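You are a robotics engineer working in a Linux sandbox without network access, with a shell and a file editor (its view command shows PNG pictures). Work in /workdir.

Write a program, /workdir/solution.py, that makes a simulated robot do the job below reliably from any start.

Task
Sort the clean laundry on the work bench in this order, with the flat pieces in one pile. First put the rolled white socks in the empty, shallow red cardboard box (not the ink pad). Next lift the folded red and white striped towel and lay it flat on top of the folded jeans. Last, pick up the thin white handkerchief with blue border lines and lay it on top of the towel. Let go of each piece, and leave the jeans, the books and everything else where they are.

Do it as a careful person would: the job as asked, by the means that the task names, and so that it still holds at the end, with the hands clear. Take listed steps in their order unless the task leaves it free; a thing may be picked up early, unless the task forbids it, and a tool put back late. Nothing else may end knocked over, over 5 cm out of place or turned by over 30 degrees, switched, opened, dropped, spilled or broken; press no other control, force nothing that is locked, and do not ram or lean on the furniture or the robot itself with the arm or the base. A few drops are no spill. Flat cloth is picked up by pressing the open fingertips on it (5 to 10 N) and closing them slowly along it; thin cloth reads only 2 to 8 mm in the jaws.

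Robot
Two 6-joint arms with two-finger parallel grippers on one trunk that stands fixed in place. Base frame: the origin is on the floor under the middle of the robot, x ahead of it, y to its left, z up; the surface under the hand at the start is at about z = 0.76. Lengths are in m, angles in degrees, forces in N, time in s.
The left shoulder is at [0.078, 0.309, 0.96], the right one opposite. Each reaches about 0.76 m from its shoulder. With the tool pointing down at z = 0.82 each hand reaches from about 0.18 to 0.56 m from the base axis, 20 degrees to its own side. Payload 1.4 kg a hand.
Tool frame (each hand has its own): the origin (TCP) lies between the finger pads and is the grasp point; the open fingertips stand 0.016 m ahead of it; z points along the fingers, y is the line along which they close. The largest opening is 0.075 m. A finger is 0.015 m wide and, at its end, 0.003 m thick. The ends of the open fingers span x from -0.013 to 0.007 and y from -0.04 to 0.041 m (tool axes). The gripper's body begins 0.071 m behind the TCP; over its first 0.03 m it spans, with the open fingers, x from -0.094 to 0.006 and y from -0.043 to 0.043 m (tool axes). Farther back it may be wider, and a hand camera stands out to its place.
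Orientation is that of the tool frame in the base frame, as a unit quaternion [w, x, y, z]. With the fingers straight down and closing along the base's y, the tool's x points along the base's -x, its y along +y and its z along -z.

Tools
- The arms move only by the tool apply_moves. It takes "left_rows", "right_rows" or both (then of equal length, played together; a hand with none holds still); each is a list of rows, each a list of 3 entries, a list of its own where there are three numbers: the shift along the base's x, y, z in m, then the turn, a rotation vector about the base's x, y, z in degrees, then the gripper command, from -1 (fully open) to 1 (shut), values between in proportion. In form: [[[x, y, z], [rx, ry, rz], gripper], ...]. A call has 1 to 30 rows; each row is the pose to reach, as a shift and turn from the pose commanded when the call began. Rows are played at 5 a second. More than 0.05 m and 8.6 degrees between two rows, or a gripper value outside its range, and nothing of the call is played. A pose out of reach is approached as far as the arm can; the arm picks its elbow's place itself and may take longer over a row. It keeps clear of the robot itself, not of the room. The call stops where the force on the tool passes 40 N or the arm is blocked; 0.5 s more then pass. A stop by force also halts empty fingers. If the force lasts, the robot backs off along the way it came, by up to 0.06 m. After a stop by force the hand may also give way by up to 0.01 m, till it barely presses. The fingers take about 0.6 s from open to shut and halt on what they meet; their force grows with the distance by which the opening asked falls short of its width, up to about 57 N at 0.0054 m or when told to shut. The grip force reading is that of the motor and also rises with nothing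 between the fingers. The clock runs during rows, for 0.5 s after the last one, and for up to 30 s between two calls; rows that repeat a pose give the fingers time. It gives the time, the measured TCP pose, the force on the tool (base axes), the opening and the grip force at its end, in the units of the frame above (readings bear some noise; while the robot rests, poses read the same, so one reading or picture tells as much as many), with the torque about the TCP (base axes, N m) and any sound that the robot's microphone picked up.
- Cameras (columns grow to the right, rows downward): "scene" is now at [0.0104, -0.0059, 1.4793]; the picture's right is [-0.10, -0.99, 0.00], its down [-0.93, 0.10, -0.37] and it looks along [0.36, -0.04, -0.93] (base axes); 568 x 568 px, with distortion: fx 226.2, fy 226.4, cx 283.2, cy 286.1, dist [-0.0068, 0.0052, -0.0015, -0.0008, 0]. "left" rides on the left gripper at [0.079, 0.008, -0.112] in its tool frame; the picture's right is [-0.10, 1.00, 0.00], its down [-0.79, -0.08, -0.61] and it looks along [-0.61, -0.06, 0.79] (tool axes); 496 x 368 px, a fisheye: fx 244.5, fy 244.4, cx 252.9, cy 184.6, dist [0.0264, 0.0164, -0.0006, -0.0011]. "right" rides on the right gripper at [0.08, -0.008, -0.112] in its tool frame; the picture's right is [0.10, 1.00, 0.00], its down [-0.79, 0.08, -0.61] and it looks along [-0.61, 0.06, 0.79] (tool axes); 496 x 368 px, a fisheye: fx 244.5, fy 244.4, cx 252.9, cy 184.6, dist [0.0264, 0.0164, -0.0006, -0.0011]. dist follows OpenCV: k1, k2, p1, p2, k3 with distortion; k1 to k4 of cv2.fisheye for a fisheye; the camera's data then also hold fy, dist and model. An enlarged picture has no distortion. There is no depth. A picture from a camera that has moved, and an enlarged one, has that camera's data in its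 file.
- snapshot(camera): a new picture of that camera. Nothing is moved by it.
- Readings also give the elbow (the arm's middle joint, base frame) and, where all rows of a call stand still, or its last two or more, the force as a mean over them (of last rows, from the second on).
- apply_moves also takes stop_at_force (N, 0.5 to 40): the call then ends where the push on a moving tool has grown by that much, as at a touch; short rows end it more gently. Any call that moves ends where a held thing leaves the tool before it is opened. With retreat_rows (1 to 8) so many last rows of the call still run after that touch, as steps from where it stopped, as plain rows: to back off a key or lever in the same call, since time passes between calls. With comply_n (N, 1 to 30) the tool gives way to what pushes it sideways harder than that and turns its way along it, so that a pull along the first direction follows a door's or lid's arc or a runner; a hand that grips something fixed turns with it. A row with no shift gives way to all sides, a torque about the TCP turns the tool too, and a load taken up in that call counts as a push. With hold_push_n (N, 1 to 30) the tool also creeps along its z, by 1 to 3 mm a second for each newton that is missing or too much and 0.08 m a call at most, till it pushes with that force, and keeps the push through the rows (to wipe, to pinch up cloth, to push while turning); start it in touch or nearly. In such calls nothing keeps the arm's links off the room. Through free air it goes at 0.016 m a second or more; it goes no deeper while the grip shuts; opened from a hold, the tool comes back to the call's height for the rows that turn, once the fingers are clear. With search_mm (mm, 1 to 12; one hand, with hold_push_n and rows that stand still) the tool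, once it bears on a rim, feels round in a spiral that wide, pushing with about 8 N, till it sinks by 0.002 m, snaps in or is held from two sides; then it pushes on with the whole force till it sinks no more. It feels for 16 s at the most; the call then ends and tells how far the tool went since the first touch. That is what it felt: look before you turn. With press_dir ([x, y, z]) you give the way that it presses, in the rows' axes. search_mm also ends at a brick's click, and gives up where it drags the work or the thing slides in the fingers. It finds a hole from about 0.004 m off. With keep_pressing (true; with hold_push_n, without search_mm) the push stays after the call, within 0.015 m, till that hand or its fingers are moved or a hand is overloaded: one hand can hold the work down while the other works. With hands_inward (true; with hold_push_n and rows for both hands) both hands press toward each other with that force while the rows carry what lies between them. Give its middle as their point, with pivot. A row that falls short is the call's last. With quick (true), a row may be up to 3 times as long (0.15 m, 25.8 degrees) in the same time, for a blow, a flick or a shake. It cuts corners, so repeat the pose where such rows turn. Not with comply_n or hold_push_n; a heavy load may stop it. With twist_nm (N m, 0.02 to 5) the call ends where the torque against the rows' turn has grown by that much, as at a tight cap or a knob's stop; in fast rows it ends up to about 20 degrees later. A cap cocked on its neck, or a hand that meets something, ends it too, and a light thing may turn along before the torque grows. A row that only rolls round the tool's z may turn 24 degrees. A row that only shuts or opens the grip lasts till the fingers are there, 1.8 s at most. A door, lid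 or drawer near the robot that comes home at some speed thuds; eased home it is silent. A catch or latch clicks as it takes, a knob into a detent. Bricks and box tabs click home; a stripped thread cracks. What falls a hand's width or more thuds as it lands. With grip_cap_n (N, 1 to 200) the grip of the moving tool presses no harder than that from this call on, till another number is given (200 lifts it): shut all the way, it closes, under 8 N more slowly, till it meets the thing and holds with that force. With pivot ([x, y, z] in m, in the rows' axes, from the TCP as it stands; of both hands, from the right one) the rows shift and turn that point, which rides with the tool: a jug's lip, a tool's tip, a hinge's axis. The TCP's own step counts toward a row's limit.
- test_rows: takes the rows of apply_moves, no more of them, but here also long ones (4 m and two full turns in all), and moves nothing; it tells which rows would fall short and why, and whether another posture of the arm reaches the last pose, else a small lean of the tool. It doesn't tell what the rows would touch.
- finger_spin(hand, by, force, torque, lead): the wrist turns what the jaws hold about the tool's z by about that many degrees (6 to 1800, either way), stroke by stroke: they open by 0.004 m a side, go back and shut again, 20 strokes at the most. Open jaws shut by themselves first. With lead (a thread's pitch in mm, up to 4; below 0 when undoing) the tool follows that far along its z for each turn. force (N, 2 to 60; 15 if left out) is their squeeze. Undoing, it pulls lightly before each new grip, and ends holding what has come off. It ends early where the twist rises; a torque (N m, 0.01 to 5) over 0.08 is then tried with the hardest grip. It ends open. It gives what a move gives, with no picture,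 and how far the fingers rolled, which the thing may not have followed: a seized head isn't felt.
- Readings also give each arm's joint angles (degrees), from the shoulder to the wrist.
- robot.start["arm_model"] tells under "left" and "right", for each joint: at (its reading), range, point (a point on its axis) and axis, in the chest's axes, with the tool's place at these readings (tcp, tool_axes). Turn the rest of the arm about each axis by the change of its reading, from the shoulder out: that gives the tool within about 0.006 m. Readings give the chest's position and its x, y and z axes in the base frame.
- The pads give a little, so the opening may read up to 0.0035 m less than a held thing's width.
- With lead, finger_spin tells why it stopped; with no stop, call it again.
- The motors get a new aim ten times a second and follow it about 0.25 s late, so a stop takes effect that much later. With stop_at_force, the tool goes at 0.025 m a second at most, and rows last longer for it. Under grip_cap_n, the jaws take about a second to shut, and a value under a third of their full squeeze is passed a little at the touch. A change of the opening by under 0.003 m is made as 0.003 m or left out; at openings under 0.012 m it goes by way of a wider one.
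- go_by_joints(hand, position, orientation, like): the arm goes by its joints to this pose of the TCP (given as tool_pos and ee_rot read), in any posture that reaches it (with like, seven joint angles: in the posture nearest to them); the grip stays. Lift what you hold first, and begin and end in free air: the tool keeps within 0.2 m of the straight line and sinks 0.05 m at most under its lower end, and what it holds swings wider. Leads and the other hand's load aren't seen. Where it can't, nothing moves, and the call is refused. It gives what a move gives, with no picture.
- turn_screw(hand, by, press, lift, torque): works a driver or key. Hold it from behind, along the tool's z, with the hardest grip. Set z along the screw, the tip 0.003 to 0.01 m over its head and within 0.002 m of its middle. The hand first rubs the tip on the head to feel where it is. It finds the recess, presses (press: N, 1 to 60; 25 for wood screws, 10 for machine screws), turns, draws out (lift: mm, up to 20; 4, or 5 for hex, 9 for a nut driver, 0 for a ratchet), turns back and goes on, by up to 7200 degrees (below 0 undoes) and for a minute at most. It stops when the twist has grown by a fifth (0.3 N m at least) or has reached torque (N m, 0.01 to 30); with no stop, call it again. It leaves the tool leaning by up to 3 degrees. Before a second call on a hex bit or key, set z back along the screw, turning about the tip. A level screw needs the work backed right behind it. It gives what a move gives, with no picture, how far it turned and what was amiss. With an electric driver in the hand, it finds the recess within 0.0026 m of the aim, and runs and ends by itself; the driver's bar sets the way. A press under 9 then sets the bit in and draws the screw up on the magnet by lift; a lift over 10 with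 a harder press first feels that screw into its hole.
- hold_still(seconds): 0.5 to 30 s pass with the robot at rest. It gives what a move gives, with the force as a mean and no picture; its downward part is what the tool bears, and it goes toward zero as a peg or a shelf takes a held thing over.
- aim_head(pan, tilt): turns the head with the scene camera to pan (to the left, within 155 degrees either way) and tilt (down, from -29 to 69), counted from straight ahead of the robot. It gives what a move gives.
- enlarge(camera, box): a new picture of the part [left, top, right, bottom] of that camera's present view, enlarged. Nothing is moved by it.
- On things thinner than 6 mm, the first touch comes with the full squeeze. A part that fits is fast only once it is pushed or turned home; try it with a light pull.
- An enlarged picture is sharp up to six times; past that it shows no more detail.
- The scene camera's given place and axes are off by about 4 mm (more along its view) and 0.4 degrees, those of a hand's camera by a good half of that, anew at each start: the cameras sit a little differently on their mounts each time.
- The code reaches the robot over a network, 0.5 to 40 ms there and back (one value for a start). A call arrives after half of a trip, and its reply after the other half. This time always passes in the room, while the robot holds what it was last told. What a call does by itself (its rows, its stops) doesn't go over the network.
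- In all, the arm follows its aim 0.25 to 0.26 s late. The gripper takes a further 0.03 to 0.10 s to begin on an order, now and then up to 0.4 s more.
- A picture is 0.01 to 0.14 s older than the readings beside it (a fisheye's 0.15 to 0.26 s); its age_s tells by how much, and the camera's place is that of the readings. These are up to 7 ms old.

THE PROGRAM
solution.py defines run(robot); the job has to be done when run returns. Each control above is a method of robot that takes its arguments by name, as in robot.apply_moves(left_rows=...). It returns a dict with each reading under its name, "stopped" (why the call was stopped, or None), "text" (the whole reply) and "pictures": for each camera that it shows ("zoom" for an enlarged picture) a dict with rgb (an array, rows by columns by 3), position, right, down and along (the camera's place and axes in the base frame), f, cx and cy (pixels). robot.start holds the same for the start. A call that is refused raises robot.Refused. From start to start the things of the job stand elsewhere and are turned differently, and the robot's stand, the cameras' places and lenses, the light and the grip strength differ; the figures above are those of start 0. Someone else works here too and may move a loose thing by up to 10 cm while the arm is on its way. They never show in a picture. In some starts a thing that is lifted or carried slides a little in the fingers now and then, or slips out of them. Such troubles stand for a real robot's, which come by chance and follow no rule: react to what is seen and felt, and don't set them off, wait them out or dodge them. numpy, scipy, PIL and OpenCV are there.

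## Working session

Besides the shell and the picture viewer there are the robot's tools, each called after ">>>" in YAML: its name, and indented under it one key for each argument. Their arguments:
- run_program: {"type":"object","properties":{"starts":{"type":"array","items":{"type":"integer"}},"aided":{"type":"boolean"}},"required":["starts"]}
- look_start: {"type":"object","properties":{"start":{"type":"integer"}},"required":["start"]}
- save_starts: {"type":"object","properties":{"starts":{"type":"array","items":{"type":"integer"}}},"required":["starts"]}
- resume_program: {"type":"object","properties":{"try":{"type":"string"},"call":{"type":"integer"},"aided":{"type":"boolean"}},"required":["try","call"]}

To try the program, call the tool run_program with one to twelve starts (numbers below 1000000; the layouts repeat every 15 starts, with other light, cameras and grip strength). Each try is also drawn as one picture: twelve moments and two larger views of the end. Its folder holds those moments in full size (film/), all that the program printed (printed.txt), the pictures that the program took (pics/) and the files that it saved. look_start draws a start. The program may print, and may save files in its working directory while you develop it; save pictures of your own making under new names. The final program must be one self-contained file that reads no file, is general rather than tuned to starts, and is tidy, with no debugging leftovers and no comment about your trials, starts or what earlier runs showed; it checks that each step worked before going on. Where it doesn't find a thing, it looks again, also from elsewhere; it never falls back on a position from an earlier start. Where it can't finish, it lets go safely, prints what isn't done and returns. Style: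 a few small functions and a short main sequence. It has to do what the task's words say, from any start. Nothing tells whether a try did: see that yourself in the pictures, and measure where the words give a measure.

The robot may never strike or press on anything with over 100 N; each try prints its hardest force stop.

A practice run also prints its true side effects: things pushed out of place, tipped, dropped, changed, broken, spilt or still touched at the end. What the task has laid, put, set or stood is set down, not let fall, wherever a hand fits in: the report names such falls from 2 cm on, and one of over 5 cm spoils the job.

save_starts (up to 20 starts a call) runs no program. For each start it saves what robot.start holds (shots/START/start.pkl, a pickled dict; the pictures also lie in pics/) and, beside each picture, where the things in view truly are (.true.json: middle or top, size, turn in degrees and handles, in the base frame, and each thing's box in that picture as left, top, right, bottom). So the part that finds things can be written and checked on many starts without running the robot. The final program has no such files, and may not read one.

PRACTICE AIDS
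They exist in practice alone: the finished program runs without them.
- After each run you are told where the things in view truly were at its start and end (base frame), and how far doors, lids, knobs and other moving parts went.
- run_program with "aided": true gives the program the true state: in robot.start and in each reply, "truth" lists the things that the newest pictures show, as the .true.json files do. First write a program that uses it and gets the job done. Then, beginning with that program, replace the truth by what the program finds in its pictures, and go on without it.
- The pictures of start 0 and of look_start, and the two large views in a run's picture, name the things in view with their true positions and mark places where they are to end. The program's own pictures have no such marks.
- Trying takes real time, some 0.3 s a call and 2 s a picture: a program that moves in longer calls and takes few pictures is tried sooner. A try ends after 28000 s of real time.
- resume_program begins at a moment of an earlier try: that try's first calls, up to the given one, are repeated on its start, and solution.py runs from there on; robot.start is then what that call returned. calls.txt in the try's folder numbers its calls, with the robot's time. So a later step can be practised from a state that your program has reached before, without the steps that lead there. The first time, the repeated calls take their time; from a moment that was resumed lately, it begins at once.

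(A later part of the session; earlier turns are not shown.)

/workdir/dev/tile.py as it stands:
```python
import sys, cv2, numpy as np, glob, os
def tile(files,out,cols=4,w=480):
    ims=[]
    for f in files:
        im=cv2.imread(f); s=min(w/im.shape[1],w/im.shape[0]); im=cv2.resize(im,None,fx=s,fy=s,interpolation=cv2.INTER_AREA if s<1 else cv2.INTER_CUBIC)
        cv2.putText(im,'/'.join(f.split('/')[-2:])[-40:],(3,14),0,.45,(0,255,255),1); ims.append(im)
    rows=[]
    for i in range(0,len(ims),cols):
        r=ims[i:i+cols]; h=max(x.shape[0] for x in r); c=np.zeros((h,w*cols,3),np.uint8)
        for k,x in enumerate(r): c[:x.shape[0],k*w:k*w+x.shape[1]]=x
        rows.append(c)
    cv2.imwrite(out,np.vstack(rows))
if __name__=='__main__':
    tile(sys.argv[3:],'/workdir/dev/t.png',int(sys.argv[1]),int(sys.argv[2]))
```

```bash
cd /workdir/dev; for f in arm.py steps.py spy.py x1.py; do echo "#### $f"; cat $f; done; ls ../runs | tail -30
```

```text
#### arm.py


class Arm:
    def __init__(self, robot, side):
        self.robot, self.side, self.grip = robot, side, OPEN
        self.sign = 1 if side == "left" else -1
        self.shoulder = SHOULDER * [1, self.sign, 1]
        self.read(robot.start)

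    def read(self, reply):
        w, x, y, z = reply[self.side + "_ee_rot"]
        self.rot = Rotation.from_quat([x, y, z, w])
        self.pos = np.array(reply[self.side + "_tool_pos"])
        self.width = reply[self.side + "_grip_width"]

    def look(self):
        return self.robot.snapshot(camera=self.side)["pictures"][self.side]

    def row(self, pos, rot, grip, part=1.0):
        turn = (rot * self.rot.inv()).as_rotvec(degrees=True)
        return [((pos - self.pos) * part).tolist(), (turn * part).tolist(), self.grip + (grip - self.grip) * part]

    def go(self, pos=None, rot=None, grip=None, step=0.035, rows=1, **options):
        """Move in a straight line to a pose; returns why it stopped early, or None."""
        pos = self.pos if pos is None else np.asarray(pos, float)
        rot = self.rot if rot is None else rot
        grip = self.grip if grip is None else grip
        turn = np.degrees((rot * self.rot.inv()).magnitude())
        n = min(30, int(np.ceil(max(rows, np.linalg.norm(pos - self.pos) / step, turn / 7))))
        path = [self.row(pos, rot, grip, k / n) for k in range(1, n + 1)]
        reply = self.robot.apply_moves(**{self.side + "_rows": path}, **options)
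        self.grip = grip
        self.read(reply)
        return reply["stopped"]

    def move(self, pos, rot=None, **options):
        """Like go, for moves that have to arrive."""
        stopped = self.go(pos, rot, **options)
        if stopped:
            raise Setback(stopped)

    def settle(self, pos, rot, **options):
        """Move to a pose and take up what the soft joints fall short by."""
        self.move(pos, rot, **options)
        if np.linalg.norm(pos - self.pos) > 0.003:
            self.move(pos, rot)

    def press(self, depth):
        """Go down until the hand lags its command by `depth`; each 0.003 m pushes with about 1 N."""
        lag = 0.0
        while depth - lag > 0.003 and self.pos[2] > BENCH - 0.02:
            before, down = self.pos[2], depth - lag
            if self.go(self.pos - UP * down, step=0.006):
                break
            lag += down - (before - self.pos[2])

    def shut(self, rows, **options):
        for _ in range(3):
            if not self.go(grip=SHUT, rows=rows, **options):
                break

    def check_hold(self, least):
        if self.width < least:
            raise Setback("nothing is in the hand")

    def reaches(self, poses):
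        rows = [self.row(pos, rot, self.grip) for pos, rot in poses]
        reply = self.robot.test_rows(**{self.side + "_rows": rows})
        return not any("fall short" in key for key in reply)

    def radial(self, p):
        return bearing(p - self.shoulder)

    def from_above(self, tip, yaw):
        """The most upright pose with level fingertips at `tip` that leaves the elbow bent."""
        span, rise = apart(tip, self.shoulder) - 0.02, tip[2] - self.shoulder[2]
        for pitch in range(int(np.clip((rise + 0.03) * 280, 10, 60)), 85):
            s, c = np.sin(np.radians(pitch)), np.cos(np.radians(pitch))
            if np.hypot(span - 0.24 * s + 0.044 * c, rise + 0.24 * c + 0.044 * s) < 0.5:
                break
        rot = attitude(yaw, pitch)
        return tip - rot.apply(UP * TIP), rot

    def park(self):
        """Set down what is still held, rise and swing out of the head camera's view."""
        rest = [0.22, 0.5 * self.sign, 1.02]
        if self.grip == SHUT and self.width > 0.0006:
            self.press(0.015)
            self.go(grip=1 - (self.width + 0.025) / 0.0375 if self.width < 0.05 else OPEN, rows=4)
        if self.pos[2] < 0.95:
            self.go(at_height(self.pos - heading(self.radial(self.pos)) * 0.02, 0.98))
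        if np.linalg.norm(self.pos - rest) > 0.03:
            self.go(rest, attitude(35 * self.sign, 12), OPEN, step=0.045, grip_cap_n=200)
#### steps.py


def pick_socks(arm, socks):
    for height in (0.13, 0.07, 0.07, 0.07, 0.07):
        arm.settle(socks.centre + UP * height, attitude(nearest(socks.yaw, arm.radial(socks.centre), 180)))
        seen = find_socks([arm.look()]) or find_socks(overview(arm.robot)) or socks
        moved, socks = apart(seen.centre, socks.centre), seen
        if height < 0.1 and moved < 0.008:
            break
    arm.settle(socks.centre, attitude(nearest(socks.yaw, bearing(-arm.rot.apply([1, 0, 0])), 180)), step=0.015)
    arm.shut(6, grip_cap_n=25)
    arm.check_hold(0.03)


def put_socks(arm, box):
    low = arm.pos[2]
    arm.move(arm.pos + UP * 0.055, step=0.02)
    for _ in range(3):
        rot = attitude(nearest(box.yaw, arm.radial(box.centre), 180))
        arm.settle(at_height(box.centre, low + 0.048), rot, step=0.03)
        arm.check_hold(0.03)
        seen = find_box(overview(arm.robot), 0.12) or find_box([arm.look()], 0.4)
        if not seen or apart(seen.centre, box.centre) < (0.015 if seen.length > 0.155 else 0.035):
            break
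        box = seen
    arm.settle(at_height(box.centre, low + 0.002), rot, step=0.012)
    arm.go(grip=-0.9, rows=5)
    arm.move(arm.pos + UP * 0.1, step=0.025)


def pick_towel(left, right, towel, overhead):
    """Take the towel by the edge that overhangs the books; returns the arm and its error of position."""
    ahead = heading(nearest(towel.yaw, 0, 90))
    tip = towel.centre - ahead * (TOWEL_HALF - 0.016) + np.cross(UP, ahead) * 0.036
    if apart(tip, left.shoulder) < 0.745:
        arm, yaw = left, bearing(ahead) - 82
        back, view = heading(yaw) * 0.07 + ahead * 0.008, ahead * 0.075 + UP * 0.1
        arm.move([0.42, 0.05, 1.0], attitude(-45, 65, 45))
    else:
        tip = towel.centre - ahead * (TOWEL_HALF - 0.02)
        arm, yaw = right, right.radial(tip) + 55
        back, view = heading(yaw) * 0.05, UP * 0.09
        arm.move([0.36, -0.45, 1.0], attitude(10, 55, 45))
    rot = attitude(yaw, 75, 90)
    grasp = tip - rot.apply(UP * TIP)
    arm.settle(grasp - back + view, rot, grip=0.6)
    error = towel_offset(arm.look(), overhead, towel, tip)
    if error is None:
        raise Setback("the towel is not where it was seen")
    arm.settle(grasp + error - back, rot, grip=-0.8, step=0.025)
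    arm.settle(grasp + error, rot, step=0.015)
    arm.shut(6)
    arm.check_hold(0.004)
    return arm, error


def lay_towel(arm, error, towel, jeans):
    yaw = bearing(arm.rot.apply(UP))
    hold = spin(at_height(towel.centre + error - arm.pos, 0), -yaw)
    arm.move(arm.pos + UP * 0.06, step=0.015)
    arm.check_hold(0.004)
    ahead = nearest(jeans.yaw, 0, 180)
    turns = (-80, -72, -64, -56) if arm.side == "left" else (22, 30, 38, 14)
    for forward, pitch, turn in product((0, 0.015, 0.03), (57, 50), turns):
        rot = attitude(ahead + turn, pitch, 90)
        place = jeans.centre + heading(ahead) * forward - spin(hold, ahead + turn) + UP * 0.02 + 0.7 * error
        out = place - rot.apply(UP * 0.05)
        if arm.reaches([(p, rot) for p in (place + UP * 0.1, place, out, place - [0.01, 0, 0])]):
            break
    arm.move(at_height(place, arm.pos[2]), attitude(ahead + turn, 70, 90), step=0.025)
    arm.move(place + UP * 0.09, rot, step=0.02)
    arm.move(place + UP * 0.075, rot)
    arm.go(place, rot, step=0.008, grip_cap_n=5)  # the loose grip lets the towel pivot flat
    arm.go(grip=0.0, rows=4)
    arm.go(out, rot, step=0.008)
    arm.move(at_height(arm.pos, 1.0), attitude(ahead + turn / 2, 50, 45))


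def slide_towel(arm, towel, jeans):
    """Press on a towel that lies beside its place and draw it to the middle of the jeans."""
    yaw = arm.radial(towel.centre)
    arm.move(*arm.from_above(at_height(towel.centre, 0.96), yaw), grip=0.0)
    arm.settle(*arm.from_above(towel.centre + UP * 0.04, yaw))
    arm.press(0.018)
    arm.move(arm.pos + at_height(jeans.centre - towel.centre, 0), step=0.008)


def pinch_hankie(arm, hankie):
    """Pinch a flat handkerchief near its right edge, a crumpled one in the middle; returns that point."""
    yaw, pinch = arm.radial(hankie.centre), hankie.centre
    if hankie.width > 0.22:
        yaw = nearest(hankie.yaw, yaw, 90)
        pinch = pinch + heading(yaw - 90) * (HANKIE_HALF - 0.058)
    arm.move(*arm.from_above(pinch + UP * 0.14, yaw))
    arm.look()
    arm.settle(*arm.from_above(pinch + UP * 0.035, yaw))
    arm.look()
    arm.press(0.024)
    arm.shut(10)
    arm.move(*arm.from_above(pinch + UP * 0.08, yaw), step=0.018)
    arm.check_hold(0.0006)
    arm.move(*arm.from_above(pinch + [-0.03, -0.03, 0.22], yaw), step=0.018)
    return pinch


def lay_hankie(arm, lead, towel):
    """Lower the hanging cloth while drawing it across the towel, to `lead` beyond the towel's middle."""
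    yaw = arm.radial(towel.centre)
    for behind, height in ((0.27, 0.21), (0.2, 0.14), (0.1, 0.075), (0, 0.02)):
        tip = towel.centre + heading(yaw - 90) * (lead - behind) + UP * height
        arm.check_hold(0.0006)
        arm.move(*arm.from_above(tip, yaw), step=0.018)
    arm.go(grip=OPEN, rows=5)
    arm.move(*arm.from_above(tip + UP * 0.12, yaw), step=0.02)


class Job:
    """Each step looks first, returns True if its piece lies in place, and else makes one attempt."""

    def __init__(self, robot):
        self.robot, self.left, self.right = robot, Arm(robot, "left"), Arm(robot, "right")
        self.towel = None

    def socks_into_box(self):
        _, socks, box = survey(self.robot, socks=find_socks, box=find_box)
        along, across, _ = spin(socks.centre - box.centre, -box.yaw)
        if abs(along) < 0.045 and abs(across) < 0.033:
            return True
        pick_socks(self.left, socks)
        put_socks(self.left, box)

    def towel_onto_jeans(self):
        pictures, towel, jeans = survey(self.robot, towel=find_towel, jeans=find_jeans)
        along, across, _ = spin(towel.centre - jeans.centre, -jeans.yaw)
        if abs(along) < 0.07 and abs(across) < 0.04:
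            self.towel = towel
            return True
        if towel.centre[2] > BOOKS_TOP and abs(across) > 0.2:
            lay_towel(*pick_towel(self.left, self.right, towel, pictures), towel, jeans)
        else:
            slide_towel(self.right, towel, jeans)

    def hankie_onto_towel(self):
        _, hankie = survey(self.robot, handkerchief=self.locate_hankie)
        if apart(hankie.centre, self.towel.centre) < 0.045:
            return True
        pinch = pinch_hankie(self.left, hankie)
        lay_hankie(self.left, max(0.035, apart(pinch, hankie.centre) + 0.01), self.towel)

    def locate_hankie(self, pictures):
        hankie = find_hankie(pictures, JEANS_TOP + TOWEL_THICK)
        return hankie if hankie and apart(hankie.centre, self.towel.centre) < 0.15 else find_hankie(pictures, BOARD)

    def complete(self, step):
        for _ in range(ATTEMPTS):
            try:
                if step():
                    return True
            except (Setback, self.robot.Refused) as reason:
                print("Attempt given up:", reason)
            self.clear_hands()
        return False

    def clear_hands(self):
        self.left.park()
        self.right.park()


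def run(robot):
    job = Job(robot)
    todo = {"socks into the box": job.socks_into_box,
            "towel onto the jeans": job.towel_onto_jeans,
            "handkerchief onto the towel": job.hankie_onto_towel}
    job.clear_hands()
    for name, step in list(todo.items()):
        if not job.complete(step):
            print("Not done:", ", ".join(todo))
            return
        del todo[name]
    print("The laundry is sorted.")
#### spy.py


import pickle
def log(*a):
    with open('log.txt','a') as f: f.write(' '.join(str(x) for x in a)+'\n')
np.set_printoptions(precision=3,suppress=True,linewidth=200)
class Spy:
    def __init__(s,r):
        s._r=r; s.start=r.start; s.Refused=r.Refused; s.T={}; s.n=0; s.tag=''; s.state=None
        if 'scene' not in (s.start.get('pictures') or {}): s.start=dict(s.start,pictures=r.snapshot(camera='scene')['pictures'])
    def __getattr__(s,name):
        def f(**kw):
            import sys
            r=getattr(s._r,name)(**kw)
            extra=[ln[:200] for ln in r['text'].split('\n') if 'joints allow' not in ln and not ln.startswith(('clock','left_','right_','chest','head'))]
            if name=='apply_moves':
                for h in ('left','right'):
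                    if h+'_rows' not in kw: continue
                    rows=kw[h+'_rows']
                    log(f"t={r['clock']:.1f} {h[0]} n={len(rows)} d={np.array(rows[-1][0])} g={rows[-1][2]:.1f} -> {np.array(r[h+'_tool_pos'])} F{r[h+'_ft_force']} w={r[h+'_grip_width']} q{[int(x) for x in r[h+'_joint angles']]}",*['\n    ! '+e for e in extra])
            elif name=='test_rows': log('   test',extra)
            if r.get('pictures') and name in('snapshot','enlarge'):
                for k,p in r['pictures'].items():
                    fr=sys._getframe(1); tag=s.tag
                    while fr and not tag:
                        tag=next((w for w in('socks','towel','hankie','box') if w in fr.f_code.co_name),''); fr=fr.f_back
                    s.n+=1; nm=f'{s.n:02d}_{k}_{tag}'; cv2.imwrite(nm+'.png',p['rgb'][...,::-1]); q={a:b for a,b in p.items() if a!='rgb'}; q['truth']=r.get('truth'); q['state']=s.state; pickle.dump(q,open(nm+'.pkl','wb')); log('   pic',nm)
                for t in r.get('truth') or []:
                    if t['name']=='red box': t=dict(t,centre=t['top'])
                    if t['name'] in ('rolled socks','red box','folded jeans','folded tea towel','handkerchief'):
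                        o=s.T.get(t['name']); s.T[t['name']]=t
                        if o is None or np.linalg.norm(np.subtract(o['centre'],t['centre']))>.002: log('      TRUE',nm,t['name'],t['centre'],t.get('yaw',''),t.get('tilt',''),t.get('lies_open',''))
            if name=='apply_moves': s.state={k:v for k,v in r.items() if k.startswith(('left_','right_'))}
            return r
        return f
def _trace(name):
    f=globals()[name]
    def g(*a,**k):
        t=f(*a,**k); log('   ',name,(t.centre,round(t.yaw),round(t.length,3),round(t.width,3)) if isinstance(t,Thing) else t); return t
    globals()[name]=g
for _n in list(globals()):
    if _n.startswith('find_') or _n in('towel_offset',): _trace(_n)
_run=run
def run(robot): _run(Spy(robot))
#### x1.py


def pinch_hankie(arm, hankie):
    global V
    V='ABC'[int(arm.robot.start['left_tool_pos'][0]*1e4)%3]; log('VARIANT',V)
    yaw = nearest(hankie.yaw, arm.radial(hankie.centre), 90)
    pinch = hankie.centre + {'A':heading(yaw-90)*.07,'B':heading(yaw-90)*.085,'C':heading(yaw+180)*.095}[V]
    arm.move(*arm.from_above(pinch + UP * 0.14, yaw), grip=-0.25 if V=='B' else OPEN)
    arm.settle(*arm.from_above(pinch + UP * 0.035, yaw))
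    arm.look()
    arm.press(0.024)
    arm.shut(10)
    arm.look()
    arm.move(*arm.from_above(pinch + UP * 0.08, yaw), step=0.018)
    arm.check_hold(0.0006)
    arm.move(*arm.from_above(pinch + [-0.03, -0.03, 0.22], yaw), step=0.018)
    return pinch


def lay_hankie(arm, lead, towel):
    yaw = arm.radial(towel.centre); lead={'A':.1,'B':.11,'C':.115}[V]
    for behind, height in ((0.3, 0.21), (0.22, 0.12), (0.13, 0.05), (0, 0.025)):
        tip = towel.centre + heading(yaw - 90) * (lead - behind) + UP * height
        arm.check_hold(0.0006)
        p,r=arm.from_above(tip, yaw)
        if V=='C': r=r*Rotation.from_euler('z',-90,degrees=True)
        arm.move(p,r, step=0.018)
    arm.go(grip=0.2 if V=='C' else OPEN, rows=5)
    p,r2=arm.from_above(tip + UP * 0.12, yaw)
    arm.move(p,r if V=='C' else r2, step=0.02)
    Job.laid=True
_h=Job.hankie_onto_towel
def hankie_step(s):
    if getattr(Job,'laid',0):
        _,h=survey(s.robot,handkerchief=s.locate_hankie); T=s.robot.T; d=np.subtract(T['handkerchief']['centre'],T['folded tea towel']['centre'])
        print(V,'open',T['handkerchief']['lies_open'],'true radial/behind',spin(d,-s.left.radial(s.towel.centre))[:2],'seen',spin(h.centre-s.towel.centre,-s.left.radial(s.towel.centre))[:2]); return True
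    return _h(s)
Job.hankie_onto_towel=hankie_step
009_start43
010_start43
011_start43
012_start43
012_start45
012_start47
012_start48
012_start49
012_start50
012_start54
012_start56
013_start36
013_start43
013_start47
013_start48
013_start54
013_start56
014_start48
015_start60
015_start61
015_start62
015_start63
015_start64
015_start65
015_start66
015_start67
015_start68
015_start70
015_start72
015_start74
```

```bash
cd /workdir/runs; for s in 62 72 74; do echo "### $s"; ls 015_start$s | tr '\n' ' '; echo; sed -n '/VARIANT/,$p' 015_start$s/log.txt | grep -v "pic \|find_" | cut -c1-170 | head -60; done
```

```text
### 62
01_zoom_socks.pkl 01_zoom_socks.png 02_zoom_socks.pkl 02_zoom_socks.png 03_left_socks.pkl 03_left_socks.png 04_left_socks.pkl 04_left_socks.png 05_zoom_socks.pkl 05_zoom_socks.png 06_zoom_socks.pkl 06_zoom_socks.png 07_zoom_socks.pkl 07_zoom_socks.png 08_zoom_socks.pkl 08_zoom_socks.png 09_zoom_towel.pkl 09_zoom_towel.png 10_zoom_towel.pkl 10_zoom_towel.png 11_right_towel.pkl 11_right_towel.png 12_zoom_towel.pkl 12_zoom_towel.png 13_zoom_towel.pkl 13_zoom_towel.png 14_zoom_towel.pkl 14_zoom_towel.png 15_zoom_towel.pkl 15_zoom_towel.png 16_left_hankie.pkl 16_left_hankie.png 17_left_hankie.pkl 17_left_hankie.png 18_zoom_towel.pkl 18_zoom_towel.png 19_zoom_towel.pkl 19_zoom_towel.png 20_left_hankie.pkl 20_left_hankie.png 21_left_hankie.pkl 21_left_hankie.png 22_zoom_towel.pkl 22_zoom_towel.png 23_zoom_towel.pkl 23_zoom_towel.png 24_left_hankie.pkl 24_left_hankie.png 25_left_hankie.pkl 25_left_hankie.png 26_zoom_towel.pkl 26_zoom_towel.png 27_zoom_towel.pkl 27_zoom_towel.png 28_left_hankie.pkl 28_left_hankie.png 29_left_hankie.pkl 29_left_hankie.png 30_zoom_hankie.pkl 30_zoom_hankie.png 31_zoom_hankie.pkl 31_zoom_hankie.png calls.txt film film.png log.txt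 pics printed.txt solution.py 
VARIANT B
t=72.5 l n=19 d=[ 0.48  -0.43  -0.099] g=-0.2 -> [0.7   0.07  0.935] F[-11.4, 4.6, -0.4] w=0.0466 q[23, 60, 0, 43, 17, 110, 12]
t=73.9 l n=4 d=[-0.001 -0.002 -0.113] g=-0.2 -> [0.698 0.07  0.816] F[-11.6, 5.6, 1.7] w=0.0466 q[23, 71, 0, 44, 11, 110, 13]
t=74.6 l n=1 d=[ 0.    -0.002  0.006] g=-0.2 -> [0.699 0.068 0.812] F[11.3, -5.1, -2.0] w=0.0466 q[23, 71, 0, 45, 9, 109, 13]
t=76.2 l n=5 d=[ 0.     0.    -0.024] g=-0.2 -> [0.703 0.066 0.807] F[-1.9, 1.2, 1.5] w=0.0466 q[23, 72, 0, 46, 6, 109, 14]
t=76.9 l n=1 d=[ 0.     0.    -0.005] g=-0.2 -> [0.701 0.066 0.799] F[-1.6, 1.2, 1.3] w=0.0466 q[24, 73, 0, 46, 6, 109, 14]
t=77.9 l n=2 d=[ 0.     0.    -0.008] g=-0.2 -> [0.703 0.066 0.798] F[-5.2, 2.2, 4.1] w=0.0466 q[23, 73, 0, 46, 5, 109, 14]
t=85.8 l n=10 d=[0. 0. 0.] g=1.0 -> [0.703 0.065 0.798] F[3.4, -2.0, 4.0] w=0.0 q[24, 73, 0, 45, 6, 109, 14]
t=87.2 l n=4 d=[-0.004  0.003  0.069] g=1.0 -> [0.693 0.07  0.837] F[-1.6, 0.1, -2.9] w=0.0 q[23, 67, 0, 47, 12, 109, 13]
t=88.9 l n=5 d=[-0.019  0.007  0.143] g=1.0 -> [0.678 0.075 1.005] F[6.0, -1.7, 2.4] w=0.0 q[24, 60, 0, 24, 40, 109, 13]
t=92.4 l n=14 d=[-0.458  0.425  0.015] g=-1.0 -> [0.218 0.497 1.01 ] F[-1.6, -4.8, -3.6] w=0.075 q[-50, -4, 0, 101, 72, 87, -15]
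VARIANT B
t=98.1 l n=19 d=[ 0.478 -0.431 -0.084] g=-0.2 -> [0.697 0.068 0.933] F[-15.2, 7.5, -0.8] w=0.048 q[23, 59, 0, 45, 16, 108, 11]
t=99.6 l n=4 d=[-0.    -0.002 -0.111] g=-0.2 -> [0.697 0.067 0.821] F[1.7, -1.1, -0.3] w=0.048 q[23, 69, 0, 46, 10, 108, 12]
t=101.2 l n=5 d=[ 0.     0.    -0.024] g=-0.2 -> [0.699 0.066 0.801] F[1.3, 0.1, 1.6] w=0.048 q[23, 72, 0, 46, 7, 109, 12]
t=102.5 l n=4 d=[ 0.    0.   -0.02] g=-0.2 -> [0.702 0.064 0.797] F[-10.1, 4.4, 5.3] w=0.048 q[24, 73, 0, 46, 5, 109, 12]
t=103.2 l n=1 d=[ 0.     0.    -0.004] g=-0.2 -> [0.702 0.064 0.797] F[-9.0, 3.7, 7.4] w=0.048 q[23, 73, 0, 46, 5, 109, 12]
t=106.6 l n=10 d=[0. 0. 0.] g=1.0 -> [0.702 0.064 0.797] F[-0.4, -0.4, 6.8] w=0.0 q[23, 73, 0, 46, 5, 108, 12]
t=108.0 l n=4 d=[-0.006  0.001  0.07 ] g=1.0 -> [0.691 0.068 0.83 ] F[4.2, -1.8, -1.6] w=0.0 q[24, 67, 0, 49, 10, 108, 12]
t=109.6 l n=5 d=[-0.019  0.007  0.15 ] g=1.0 -> [0.674 0.076 0.988] F[-5.5, 3.2, -1.7] w=0.0 q[23, 58, 0, 29, 38, 108, 12]
t=112.9 l n=14 d=[-0.454  0.424  0.032] g=-1.0 -> [0.217 0.496 1.02 ] F[-2.4, -4.7, -3.1] w=0.0746 q[-50, -5, 0, 99, 74, 87, -15]
VARIANT B
t=118.6 l n=19 d=[ 0.478 -0.43  -0.094] g=-0.2 -> [0.696 0.067 0.931] F[-15.1, 7.0, -1.2] w=0.0471 q[24, 59, 0, 45, 17, 109, 12]
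t=120.0 l n=4 d=[-0.    -0.001 -0.109] g=-0.2 -> [0.697 0.066 0.823] F[-12.5, 5.7, 2.8] w=0.0471 q[23, 70, 0, 44, 12, 109, 13]
t=121.6 l n=5 d=[ 0.     0.    -0.024] g=-0.2 -> [0.698 0.066 0.804] F[-0.2, -0.3, 2.1] w=0.0471 q[24, 72, 0, 44, 10, 109, 13]
t=122.9 l n=4 d=[ 0.     0.    -0.019] g=-0.2 -> [0.703 0.063 0.797] F[-5.4, 2.0, 3.8] w=0.0471 q[24, 74, 0, 44, 6, 109, 13]
t=123.9 l n=2 d=[ 0.     0.    -0.007] g=-0.2 -> [0.704 0.063 0.797] F[-5.2, 1.6, 4.7] w=0.0471 q[24, 74, 0, 44, 6, 109, 13]
t=126.4 l n=10 d=[0. 0. 0.] g=1.0 -> [0.703 0.062 0.797] F[-1.6, 1.8, 4.7] w=0.0 q[24, 74, 0, 44, 6, 109, 13]
      TRUE 25_left_hankie handkerchief [0.707, 0.148, 0.779]   1.0
t=127.8 l n=4 d=[-0.007  0.003  0.07 ] g=1.0 -> [0.688 0.069 0.828] F[9.0, -4.4, -2.6] w=0.0 q[24, 67, 0, 48, 12, 109, 13]
t=129.5 l n=5 d=[-0.019  0.007  0.152] g=1.0 -> [0.671 0.077 0.998] F[-11.7, 6.2, -2.5] w=0.0 q[24, 59, 0, 26, 40, 108, 12]
t=132.9 l n=14 d=[-0.451  0.423  0.022] g=-1.0 -> [0.218 0.501 1.009] F[-1.3, -3.4, -2.1] w=0.075 q[-50, -4, 0, 101, 71, 87, -15]
VARIANT B
t=139.0 l n=19 d=[ 0.479 -0.438 -0.083] g=-0.2 -> [0.699 0.061 0.934] F[-3.8, 1.5, 0.6] w=0.0464 q[24, 60, 0, 42, 17, 110, 12]
t=140.3 l n=4 d=[-0.001  0.002 -0.112] g=-0.2 -> [0.695 0.063 0.819] F[-0.2, 0.1, 1.6] w=0.0464 q[24, 70, 0, 46, 10, 109, 13]
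t=141.1 l n=1 d=[0.003 0.    0.003] g=-0.2 -> [0.697 0.063 0.821] F[-8.9, 4.5, 1.2] w=0.0464 q[24, 70, 0, 45, 10, 109, 13]
t=142.6 l n=5 d=[ 0.     0.    -0.024] g=-0.2 -> [0.7   0.062 0.805] F[-1.2, -0.3, 2.4] w=0.0464 q[24, 72, 0, 45, 7, 109, 13]
t=143.8 l n=3 d=[ 0.     0.    -0.016] g=-0.2 -> [0.702 0.061 0.797] F[-8.8, 3.5, 4.8] w=0.0464 q[24, 73, 0, 45, 5, 109, 13]
t=144.7 l n=2 d=[ 0.     0.    -0.007] g=-0.2 -> [0.702 0.061 0.796] F[-9.1, 4.2, 7.4] w=0.0464 q[24, 73, 0, 45, 5, 109, 13]
t=153.4 l n=10 d=[0. 0. 0.] g=1.0 -> [0.702 0.06  0.797] F[-6.4, 1.4, 6.2] w=0.0013 q[24, 74, 0, 45, 6, 108, 13]
t=154.8 l n=4 d=[-0.005  0.004  0.07 ] g=1.0 -> [0.691 0.065 0.827] F[-7.5, 4.2, -0.8] w=0.0013 q[24, 68, 0, 47, 12, 109, 13]
t=157.8 l n=11 d=[-0.024 -0.032  0.179] g=1.0 -> [0.672 0.037 1.015] F[-11.5, 7.8, -4.2] w=0.0013 q[28, 55, 0, 35, 28, 114, 13]
t=159.7 l n=7 d=[-0.009 -0.066  0.001] g=1.0 -> [ 0.66  -0.03   1.027] F[-12.9, 6.2, -3.1] w=0.0013 q[24, 50, 0, 49, 8, 72, -6]
t=161.6 l n=7 d=[-0.052 -0.057 -0.098] g=1.0 -> [ 0.611 -0.084  0.93 ] F[-11.1, 7.4, -1.0] w=0.0013 q[32, 56, 0, 49, 16, 79, -6]
t=163.6 l n=7 d=[-0.066 -0.067 -0.07 ] g=1.0 -> [ 0.544 -0.151  0.857] F[-6.6, 6.1, 0.2] w=0.0013 q[42, 61, 0, 52, 14, 88, -1]
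t=165.7 l n=8 d=[-0.091 -0.092 -0.022] g=1.0 -> [ 0.454 -0.244  0.836] F[-3.7, 5.1, 1.9] w=0.0013 q[55, 65, 0, 51, 10, 98, 6]
t=167.5 l n=5 d=[0. 0. 0.] g=-1.0 -> [ 0.454 -0.246  0.837] F[-5.5, 9.4, 1.8] w=0.075 q[55, 65, 0, 50, 9, 98, 6]
t=169.2 l n=6 d=[-0.001  0.003  0.117] g=-1.0 -> [ 0.451 -0.241  0.931] F[-0.7, 1.2, -3.1] w=0.075 q[56, 55, 0, 51, 15, 99, 6]
t=170.1 l n=2 d=[-0.012  0.016  0.049] g=-1.0 -> [ 0.441 -0.228  0.989] F[3.7, -5.8, 0.5] w=0.075 q[56, 48, 0, 51, 20, 99, 6]
t=174.2 l n=17 d=[-0.221  0.728  0.031] g=-1.0 -> [0.219 0.499 1.027] F[-0.6, -1.2, -2.3] w=0.075 q[-50, -4, 0, 97, 75, 86, -15]
      TRUE 30_zoom_hankie handkerchief [0.539, -0.162, 0.809]   0.58
### 72
01_zoom_socks.pkl 01_zoom_socks.png 02_zoom_socks.pkl 02_zoom_socks.png 03_left_socks.pkl 03_left_socks.png 04_left_socks.pkl 04_left_socks.png 05_zoom_socks.pkl 05_zoom_socks.png 06_zoom_socks.pkl 06_zoom_socks.png 07_left_socks.pkl 07_left_socks.png 08_left_socks.pkl 08_left_socks.png 09_zoom_socks.pkl 09_zoom_socks.png 10_zoom_socks.pkl 10_zoom_socks.png 11_zoom_socks.pkl 11_zoom_socks.png 12_zoom_socks.pkl 12_zoom_socks.png 13_zoom_towel.pkl 13_zoom_towel.png 14_zoom_towel.pkl 14_zoom_towel.png 15_left_towel.pkl 15_left_towel.png 16_zoom_towel.pkl 16_zoom_towel.png 17_zoom_towel.pkl 17_zoom_towel.png 18_zoom_towel.pkl 18_zoom_towel.png 19_zoom_towel.pkl 19_zoom_towel.png 20_left_hankie.pkl 20_left_hankie.png 21_left_hankie.pkl 21_left_hankie.png 22_zoom_hankie.pkl 22_zoom_hankie.png 23_zoom_hankie.pkl 23_zoom_hankie.png calls.txt film film.png log.txt pics printed.txt solution.py 
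VARIANT B
t=88.5 l n=13 d=[ 0.334 -0.293 -0.087] g=-0.2 -> [0.553 0.207 0.938] F[-11.6, 2.9, -3.7] w=0.047 q[10, 50, 0, 41, 70, 93, 11]
t=89.8 l n=4 d=[ 0.004 -0.002 -0.11 ] g=-0.2 -> [0.56  0.203 0.828] F[4.7, -1.2, 1.2] w=0.047 q[10, 62, 0, 44, 62, 92, 11]
t=90.5 l n=1 d=[-0.003  0.002  0.001] g=-0.2 -> [0.558 0.205 0.827] F[5.0, -1.1, 0.4] w=0.047 q[10, 62, 0, 43, 63, 92, 11]
t=92.0 l n=5 d=[ 0.     0.    -0.024] g=-0.2 -> [0.559 0.205 0.808] F[9.1, -2.1, 1.4] w=0.047 q[10, 62, 0, 47, 58, 92, 11]
t=93.3 l n=4 d=[ 0.     0.    -0.019] g=-0.2 -> [0.559 0.205 0.796] F[1.4, -0.7, 5.1] w=0.047 q[10, 63, 0, 49, 56, 92, 11]
t=94.3 l n=2 d=[ 0.     0.    -0.011] g=-0.2 -> [0.559 0.205 0.796] F[-1.1, 1.1, 7.4] w=0.0469 q[10, 63, 0, 49, 56, 92, 11]
t=97.6 l n=10 d=[0. 0. 0.] g=1.0 -> [0.564 0.202 0.796] F[-2.6, -0.2, 6.9] w=0.002 q[10, 63, 0, 49, 54, 91, 11]
      TRUE 21_left_hankie handkerchief [0.569, 0.277, 0.78]   0.93
t=99.1 l n=5 d=[-0.007  0.003  0.078] g=1.0 -> [0.547 0.209 0.839] F[9.5, -1.0, -1.0] w=0.002 q[10, 59, 0, 47, 64, 93, 11]
t=101.6 l n=10 d=[-0.023 -0.034  0.173] g=1.0 -> [0.526 0.177 1.014] F[-7.6, 2.9, -5.1] w=0.002 q[15, 42, 0, 38, 76, 96, 15]
t=103.6 l n=7 d=[ 0.008 -0.074  0.01 ] g=1.0 -> [0.536 0.103 1.036] F[1.1, 0.2, 0.8] w=0.002 q[20, 42, 0, 36, 70, 77, -19]
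t=105.7 l n=8 d=[-0.054 -0.06  -0.1  ] g=1.0 -> [0.482 0.041 0.938] F[-6.3, 5.3, -1.1] w=0.002 q[31, 50, 0, 41, 72, 86, -12]
t=107.7 l n=7 d=[-0.062 -0.064 -0.072] g=1.0 -> [ 0.419 -0.022  0.865] F[-6.6, 6.3, -0.8] w=0.002 q[41, 54, 0, 50, 65, 89, -2]
t=109.8 l n=8 d=[-0.09  -0.094 -0.024] g=1.0 -> [ 0.332 -0.117  0.84 ] F[-5.7, 9.2, -0.6] w=0.002 q[56, 59, 0, 46, 64, 92, 12]
t=113.1 l n=5 d=[0. 0. 0.] g=-1.0 -> [ 0.332 -0.117  0.841] F[-0.5, 0.1, 0.0] w=0.075 q[56, 59, 0, 46, 64, 92, 12]
t=115.0 l n=7 d=[-0.005  0.002  0.12 ] g=-1.0 -> [ 0.324 -0.114  0.946] F[-1.2, 2.4, -2.7] w=0.075 q[57, 47, 0, 44, 71, 94, 12]
t=116.0 l n=2 d=[-0.011  0.017  0.034] g=-1.0 -> [ 0.315 -0.099  0.982] F[1.6, -1.9, -1.0] w=0.075 q[57, 44, 0, 42, 76, 94, 12]
t=119.3 l n=14 d=[-0.095  0.599  0.038] g=-1.0 -> [0.22  0.5   1.027] F[-2.3, -4.0, -3.8] w=0.075 q[-50, -4, 0, 97, 74, 86, -14]
      TRUE 22_zoom_hankie handkerchief [0.4, -0.052, 0.807]   0.64
### 74
01_zoom_socks.pkl 01_zoom_socks.png 02_zoom_socks.pkl 02_zoom_socks.png 03_left_socks.pkl 03_left_socks.png 04_left_socks.pkl 04_left_socks.png 05_zoom_socks.pkl 05_zoom_socks.png 06_zoom_socks.pkl 06_zoom_socks.png 07_zoom_socks.pkl 07_zoom_socks.png 08_zoom_socks.pkl 08_zoom_socks.png 09_zoom_towel.pkl 09_zoom_towel.png 10_zoom_towel.pkl 10_zoom_towel.png 11_left_towel.pkl 11_left_towel.png 12_zoom_towel.pkl 12_zoom_towel.png 13_zoom_towel.pkl 13_zoom_towel.png 14_zoom_towel.pkl 14_zoom_towel.png 15_zoom_towel.pkl 15_zoom_towel.png 16_left_hankie.pkl 16_left_hankie.png 17_left_hankie.pkl 17_left_hankie.png 18_zoom_towel.pkl 18_zoom_towel.png 19_zoom_towel.pkl 19_zoom_towel.png 20_left_hankie.pkl 20_left_hankie.png 21_left_hankie.pkl 21_left_hankie.png 22_zoom_towel.pkl 22_zoom_towel.png 23_zoom_towel.pkl 23_zoom_towel.png 24_left_hankie.pkl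 24_left_hankie.png 25_left_hankie.pkl 25_left_hankie.png 26_zoom_towel.pkl 26_zoom_towel.png 27_zoom_towel.pkl 27_zoom_towel.png 28_left_hankie.pkl 28_left_hankie.png 29_left_hankie.pkl 29_left_hankie.png 30_zoom_towel.pkl 30_zoom_towel.png 31_zoom_towel.pkl 31_zoom_towel.png 32_left_hankie.pkl 32_left_hankie.png 33_left_hankie.pkl 33_left_hankie.png 34_zoom_towel.pkl 34_zoom_towel.png 35_zoom_towel.pkl 35_zoom_towel.png 36_left_hankie.pkl 36_left_hankie.png 37_left_hankie.pkl 37_left_hankie.png 38_zoom_hankie.pkl 38_zoom_hankie.png 39_zoom_hankie.pkl 39_zoom_hankie.png calls.txt film film.png log.txt pics printed.txt solution.py 
VARIANT B
t=70.5 l n=17 d=[ 0.413 -0.369 -0.091] g=-0.2 -> [0.632 0.129 0.936] F[1.4, -0.5, 0.2] w=0.0468 q[18, 52, 0, 44, 44, 100, 13]
t=71.8 l n=4 d=[ 0.002 -0.002 -0.11 ] g=-0.2 -> [0.633 0.128 0.826] F[-3.4, 0.5, 1.3] w=0.0468 q[18, 63, 0, 47, 37, 99, 13]
t=73.3 l n=5 d=[ 0.     0.    -0.024] g=-0.2 -> [0.638 0.126 0.807] F[-1.1, 0.9, 2.1] w=0.0468 q[18, 64, 0, 48, 33, 99, 13]
t=74.7 l n=4 d=[ 0.     0.    -0.019] g=-0.2 -> [0.64  0.126 0.796] F[3.8, -1.9, 3.6] w=0.0468 q[18, 65, 0, 50, 30, 99, 13]
t=75.6 l n=2 d=[ 0.     0.    -0.011] g=-0.2 -> [0.644 0.125 0.794] F[-6.1, 1.8, 7.8] w=0.0468 q[18, 65, 0, 50, 29, 99, 13]
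t=78.7 l n=10 d=[0. 0. 0.] g=1.0 -> [0.648 0.126 0.793] F[-3.1, 1.3, 4.5] w=0.0 q[18, 66, 0, 50, 27, 99, 12]
      TRUE 17_left_hankie handkerchief [0.65, 0.191, 0.779]   1.0
t=80.3 l n=5 d=[-0.014  0.002  0.077] g=1.0 -> [0.621 0.133 0.834] F[3.6, -1.0, -1.5] w=0.0 q[18, 59, 0, 51, 38, 99, 12]
t=81.8 l n=5 d=[-0.019  0.006  0.146] g=1.0 -> [0.607 0.138 0.981] F[0.8, 0.1, 1.2] w=0.0 q[18, 60, 0, 16, 69, 98, 12] 
    ! left hand out of reach, approached as far as the arm can: row 5 (row 5: the arm can't take that pose from this posture; short by 0.02 m and 0.0 degrees)
t=84.8 l n=12 d=[-0.387  0.362  0.039] g=-1.0 -> [0.215 0.495 1.009] F[-1.8, -4.3, -3.1] w=0.075 q[-50, -4, 0, 101, 73, 87, -15]
      TRUE 18_zoom_towel handkerchief [0.642, 0.19, 0.78]   0.97
VARIANT B
t=89.9 l n=17 d=[ 0.417 -0.39  -0.079] g=-0.2 -> [0.631 0.107 0.934] F[-13.4, 5.8, -2.1] w=0.047 q[20, 52, 0, 45, 41, 101, 14]
t=91.2 l n=4 d=[ 0.003 -0.003 -0.108] g=-0.2 -> [0.633 0.104 0.826] F[1.8, -0.7, 0.3] w=0.047 q[20, 64, 0, 44, 37, 100, 14]
t=92.8 l n=5 d=[ 0.     0.    -0.024] g=-0.2 -> [0.637 0.103 0.803] F[-14.4, 5.8, 0.5] w=0.047 q[20, 66, 0, 45, 34, 100, 14]
t=94.1 l n=4 d=[ 0.     0.    -0.022] g=-0.2 -> [0.643 0.102 0.795] F[-4.2, 1.8, 4.3] w=0.047 q[20, 67, 0, 46, 30, 100, 14]
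t=95.0 l n=2 d=[ 0.     0.    -0.008] g=-0.2 -> [0.645 0.1   0.795] F[-6.3, 1.9, 5.7] w=0.047 q[20, 67, 0, 46, 29, 100, 14]
t=99.7 l n=10 d=[0. 0. 0.] g=1.0 -> [0.649 0.101 0.793] F[-5.2, 2.2, 3.9] w=0.0 q[20, 68, 0, 46, 29, 101, 14]
      TRUE 21_left_hankie handkerchief [0.645, 0.172, 0.778]   1.0
t=101.3 l n=5 d=[-0.015  0.004  0.077] g=1.0 -> [0.62 0.11 0.83] F[-7.1, 2.2, -2.4] w=0.0 q[20, 61, 0, 48, 38, 100, 15]
t=102.8 l n=5 d=[-0.019  0.006  0.15 ] g=1.0 -> [0.609 0.116 0.966] F[3.4, -0.7, 0.9] w=0.0 q[20, 59, 0, 22, 64, 100, 14] 
    ! left hand out of reach, approached as far as the arm can: row 5 (row 5: the arm can't take that pose from this posture; short by 0.031 m and 0.0 degrees)
t=105.9 l n=13 d=[-0.389  0.384  0.054] g=-1.0 -> [0.217 0.494 1.016] F[-3.3, -3.9, -3.8] w=0.075 q[-50, -4, 0, 100, 74, 87, -15]
      TRUE 22_zoom_towel handkerchief [0.642, 0.171, 0.779]   0.99
VARIANT B
t=111.1 l n=17 d=[ 0.413 -0.407 -0.086] g=-0.2 -> [0.63  0.091 0.936] F[-13.4, 6.2, -3.0] w=0.0463 q[22, 53, 0, 43, 42, 101, 14]
t=112.4 l n=4 d=[ 0.001 -0.004 -0.11 ] g=-0.2 -> [0.631 0.088 0.83 ] F[-10.8, 5.1, 0.5] w=0.0463 q[22, 63, 0, 45, 35, 101, 14]
t=113.2 l n=1 d=[-0.    -0.001 -0.004] g=-0.2 -> [0.632 0.087 0.825] F[-9.4, 4.5, 1.3] w=0.0463 q[22, 64, 0, 45, 35, 101, 15]
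t=114.7 l n=5 d=[ 0.     0.    -0.024] g=-0.2 -> [0.633 0.086 0.804] F[0.0, 0.2, 1.5] w=0.0463 q[22, 66, 0, 46, 32, 101, 15]
t=116.0 l n=4 d=[ 0.     0.    -0.021] g=-0.2 -> [0.639 0.085 0.795] F[-10.0, 4.1, 6.0] w=0.0463 q[22, 67, 0, 47, 29, 101, 15]
t=116.9 l n=2 d=[ 0.     0.    -0.009] g=-0.2 -> [0.643 0.083 0.795] F[1.2, 0.1, 5.7] w=0.0463 q[22, 67, 0, 47, 27, 101, 15]
t=121.7 l n=10 d=[0. 0. 0.] g=1.0 -> [0.646 0.082 0.794] F[0.0, 0.6, 5.2] w=0.0 q[22, 67, 0, 48, 26, 101, 15]
      TRUE 25_left_hankie handkerchief [0.65, 0.148, 0.777]   0.99
t=123.2 l n=5 d=[-0.015  0.004  0.077] g=1.0 -> [0.615 0.092 0.829] F[3.4, -2.3, -2.8] w=0.0 q[22, 62, 0, 47, 38, 101, 15]
t=124.7 l n=5 d=[-0.019  0.007  0.151] g=1.0 -> [0.601 0.096 0.962] F[-2.6, 1.9, -0.3] w=0.0 q[22, 62, 0, 16, 68, 101, 15] 
    ! left hand out of reach, approached as far as the arm can: row 5 (row 5: the arm can't take that pose from this posture; short by 0.031 m and 0.0 degrees)
t=127.9 l n=13 d=[-0.381  0.404  0.058] g=-1.0 -> [0.216 0.497 1.018] F[-1.8, -3.0, -2.5] w=0.075 q[-50, -5, 0, 100, 73, 87, -15]
      TRUE 26_zoom_towel handkerchief [0.643, 0.147, 0.778]   0.95
VARIANT B
t=133.3 l n=18 d=[ 0.411 -0.434 -0.088] g=-0.2 -> [0.63  0.065 0.936] F[-14.3, 7.7, -3.3] w=0.048 q[24, 54, 0, 43, 39, 103, 15]
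t=134.6 l n=4 d=[-0.001 -0.001 -0.111] g=-0.2 -> [0.629 0.063 0.825] F[2.4, -0.9, 0.6] w=0.048 q[25, 65, 0, 45, 33, 102, 15]
t=136.2 l n=5 d=[ 0.     0.    -0.024] g=-0.2 -> [0.63  0.062 0.805] F[-2.6, 0.9, 1.9] w=0.048 q[25, 66, 0, 47, 30, 102, 15]
t=137.5 l n=4 d=[ 0.     0.    -0.019] g=-0.2 -> [0.635 0.06  0.796] F[3.9, -1.9, 4.1] w=0.048 q[25, 67, 0, 47, 27, 102, 15]
t=138.4 l n=2 d=[ 0.    0.   -0.01] g=-0.2 -> [0.638 0.059 0.795] F[-0.7, 0.7, 4.1] w=0.048 q[25, 67, 0, 48, 25, 102, 15]
t=142.7 l n=10 d=[0. 0. 0.] g=1.0 -> [0.64  0.058 0.79 ] F[-4.8, 1.5, 2.5] w=0.0 q[24, 68, 0, 48, 24, 102, 15]
      TRUE 29_left_hankie handkerchief [0.647, 0.123, 0.775]   0.96
t=144.3 l n=5 d=[-0.012  0.006  0.08 ] g=1.0 -> [0.613 0.068 0.835] F[1.9, -1.2, -2.3] w=0.0 q[25, 60, 0, 50, 35, 102, 15]
t=145.8 l n=5 d=[-0.018  0.008  0.145] g=1.0 -> [0.601 0.075 0.979] F[-1.0, 2.4, 0.2] w=0.0 q[24, 61, 0, 17, 65, 102, 15] 
    ! left hand out of reach, approached as far as the arm can: row 5 (row 5: the arm can't take that pose from this posture; short by 0.019 m and 0.0 degrees)
t=149.1 l n=13 d=[-0.381  0.425  0.041] g=-1.0 -> [0.217 0.501 1.013] F[-2.4, -4.5, -4.3] w=0.075 q[-50, -4, 0, 100, 72, 87, -15]
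      TRUE 30_zoom_towel handkerchief [0.641, 0.12, 0.775]   0.95
VARIANT B
t=154.5 l n=18 d=[ 0.402 -0.463 -0.084] g=-0.2 -> [0.619 0.038 0.938] F[2.3, -0.1, 1.5] w=0.047 q[27, 53, 0, 44, 38, 103, 14]
t=155.8 l n=4 d=[ 0.001 -0.001 -0.112] g=-0.2 -> [0.62  0.037 0.822] F[-1.5, 0.4, -0.3] w=0.047 q[27, 64, 0, 46, 31, 102, 14]
t=156.5 l n=1 d=[0.001 0.001 0.004] g=-0.2 -> [0.621 0.036 0.817] F[-5.7, 3.4, -1.4] w=0.047 q[27, 64, 0, 48, 29, 101, 15]
t=158.1 l n=5 d=[ 0.     0.    -0.024] g=-0.2 -> [0.624 0.035 0.81 ] F[-0.6, -0.9, 2.2] w=0.047 q[27, 64, 0, 50, 26, 101, 15]
t=159.0 l n=2 d=[ 0.     0.    -0.008] g=-0.2 -> [0.623 0.035 0.798] F[6.8, -2.8, 0.2] w=0.047 q[27, 65, 0, 51, 24, 101, 15]
t=159.9 l n=2 d=[ 0.     0.    -0.011] g=-0.2 -> [0.624 0.034 0.789] F[-1.2, 0.4, 0.6] w=0.047 q[27, 66, 0, 51, 23, 101, 15]
```

```bash
cd /workdir/runs; python3 ../dev/tile.py 4 440 015_start62/{16,17,28,29}_left_hankie.png 015_start74/{16,17,20,21,32,33,36,37}_left_hankie.png; for s in 60 61 62 63 64 65 66 67 68 70 72 74; do echo "## $s $(cat 015_start$s/printed.txt | tr '\n' '|' | cut -c1-300)"; done
```

```text
## 60 B open 0.55 true radial/behind [-0.006 -0.036] seen [-0.004 -0.026]|The laundry is sorted.|
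## 61 A open 0.5 true radial/behind [-0.013 -0.006] seen [-0.012  0.012]|The laundry is sorted.|
## 62 Attempt given up: nothing is in the hand|Attempt given up: nothing is in the hand|Attempt given up: nothing is in the hand|B open 0.58 true radial/behind [-0.016  0.006] seen [-0.01   0.032]|The laundry is sorted.|
## 63 C open 0.35 true radial/behind [-0.01  -0.033] seen [ 0.008 -0.019]|The laundry is sorted.|
## 64 A open 0.45 true radial/behind [-0.015 -0.028] seen [-0.004 -0.019]|The laundry is sorted.|
## 65 A open 0.44 true radial/behind [-0.02  -0.037] seen [-0.012 -0.027]|The laundry is sorted.|
## 66 A open 0.51 true radial/behind [-0.016 -0.012] seen [-0.025 -0.009]|The laundry is sorted.|
## 67 B open 0.57 true radial/behind [-0.007 -0.025] seen [-0.005 -0.019]|The laundry is sorted.|
## 68 B open 0.58 true radial/behind [-0.019 -0.028] seen [-0.018 -0.015]|The laundry is sorted.|
## 70 B open 0.54 true radial/behind [-0.021 -0.032] seen [-0.02  -0.017]|The laundry is sorted.|
## 72 Attempt given up: nothing is in the hand|B open 0.64 true radial/behind [-0.006 -0.025] seen [-0.006 -0.019]|The laundry is sorted.|
## 74 Attempt given up: nothing is in the hand|Attempt given up: nothing is in the hand|Attempt given up: nothing is in the hand|Attempt given up: nothing is in the hand|Attempt given up: nothing is in the hand|B open 0.53 true radial/behind [-0.02  -0.018] seen [-0.002 -0.002]|The laundry is sorted.|
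```

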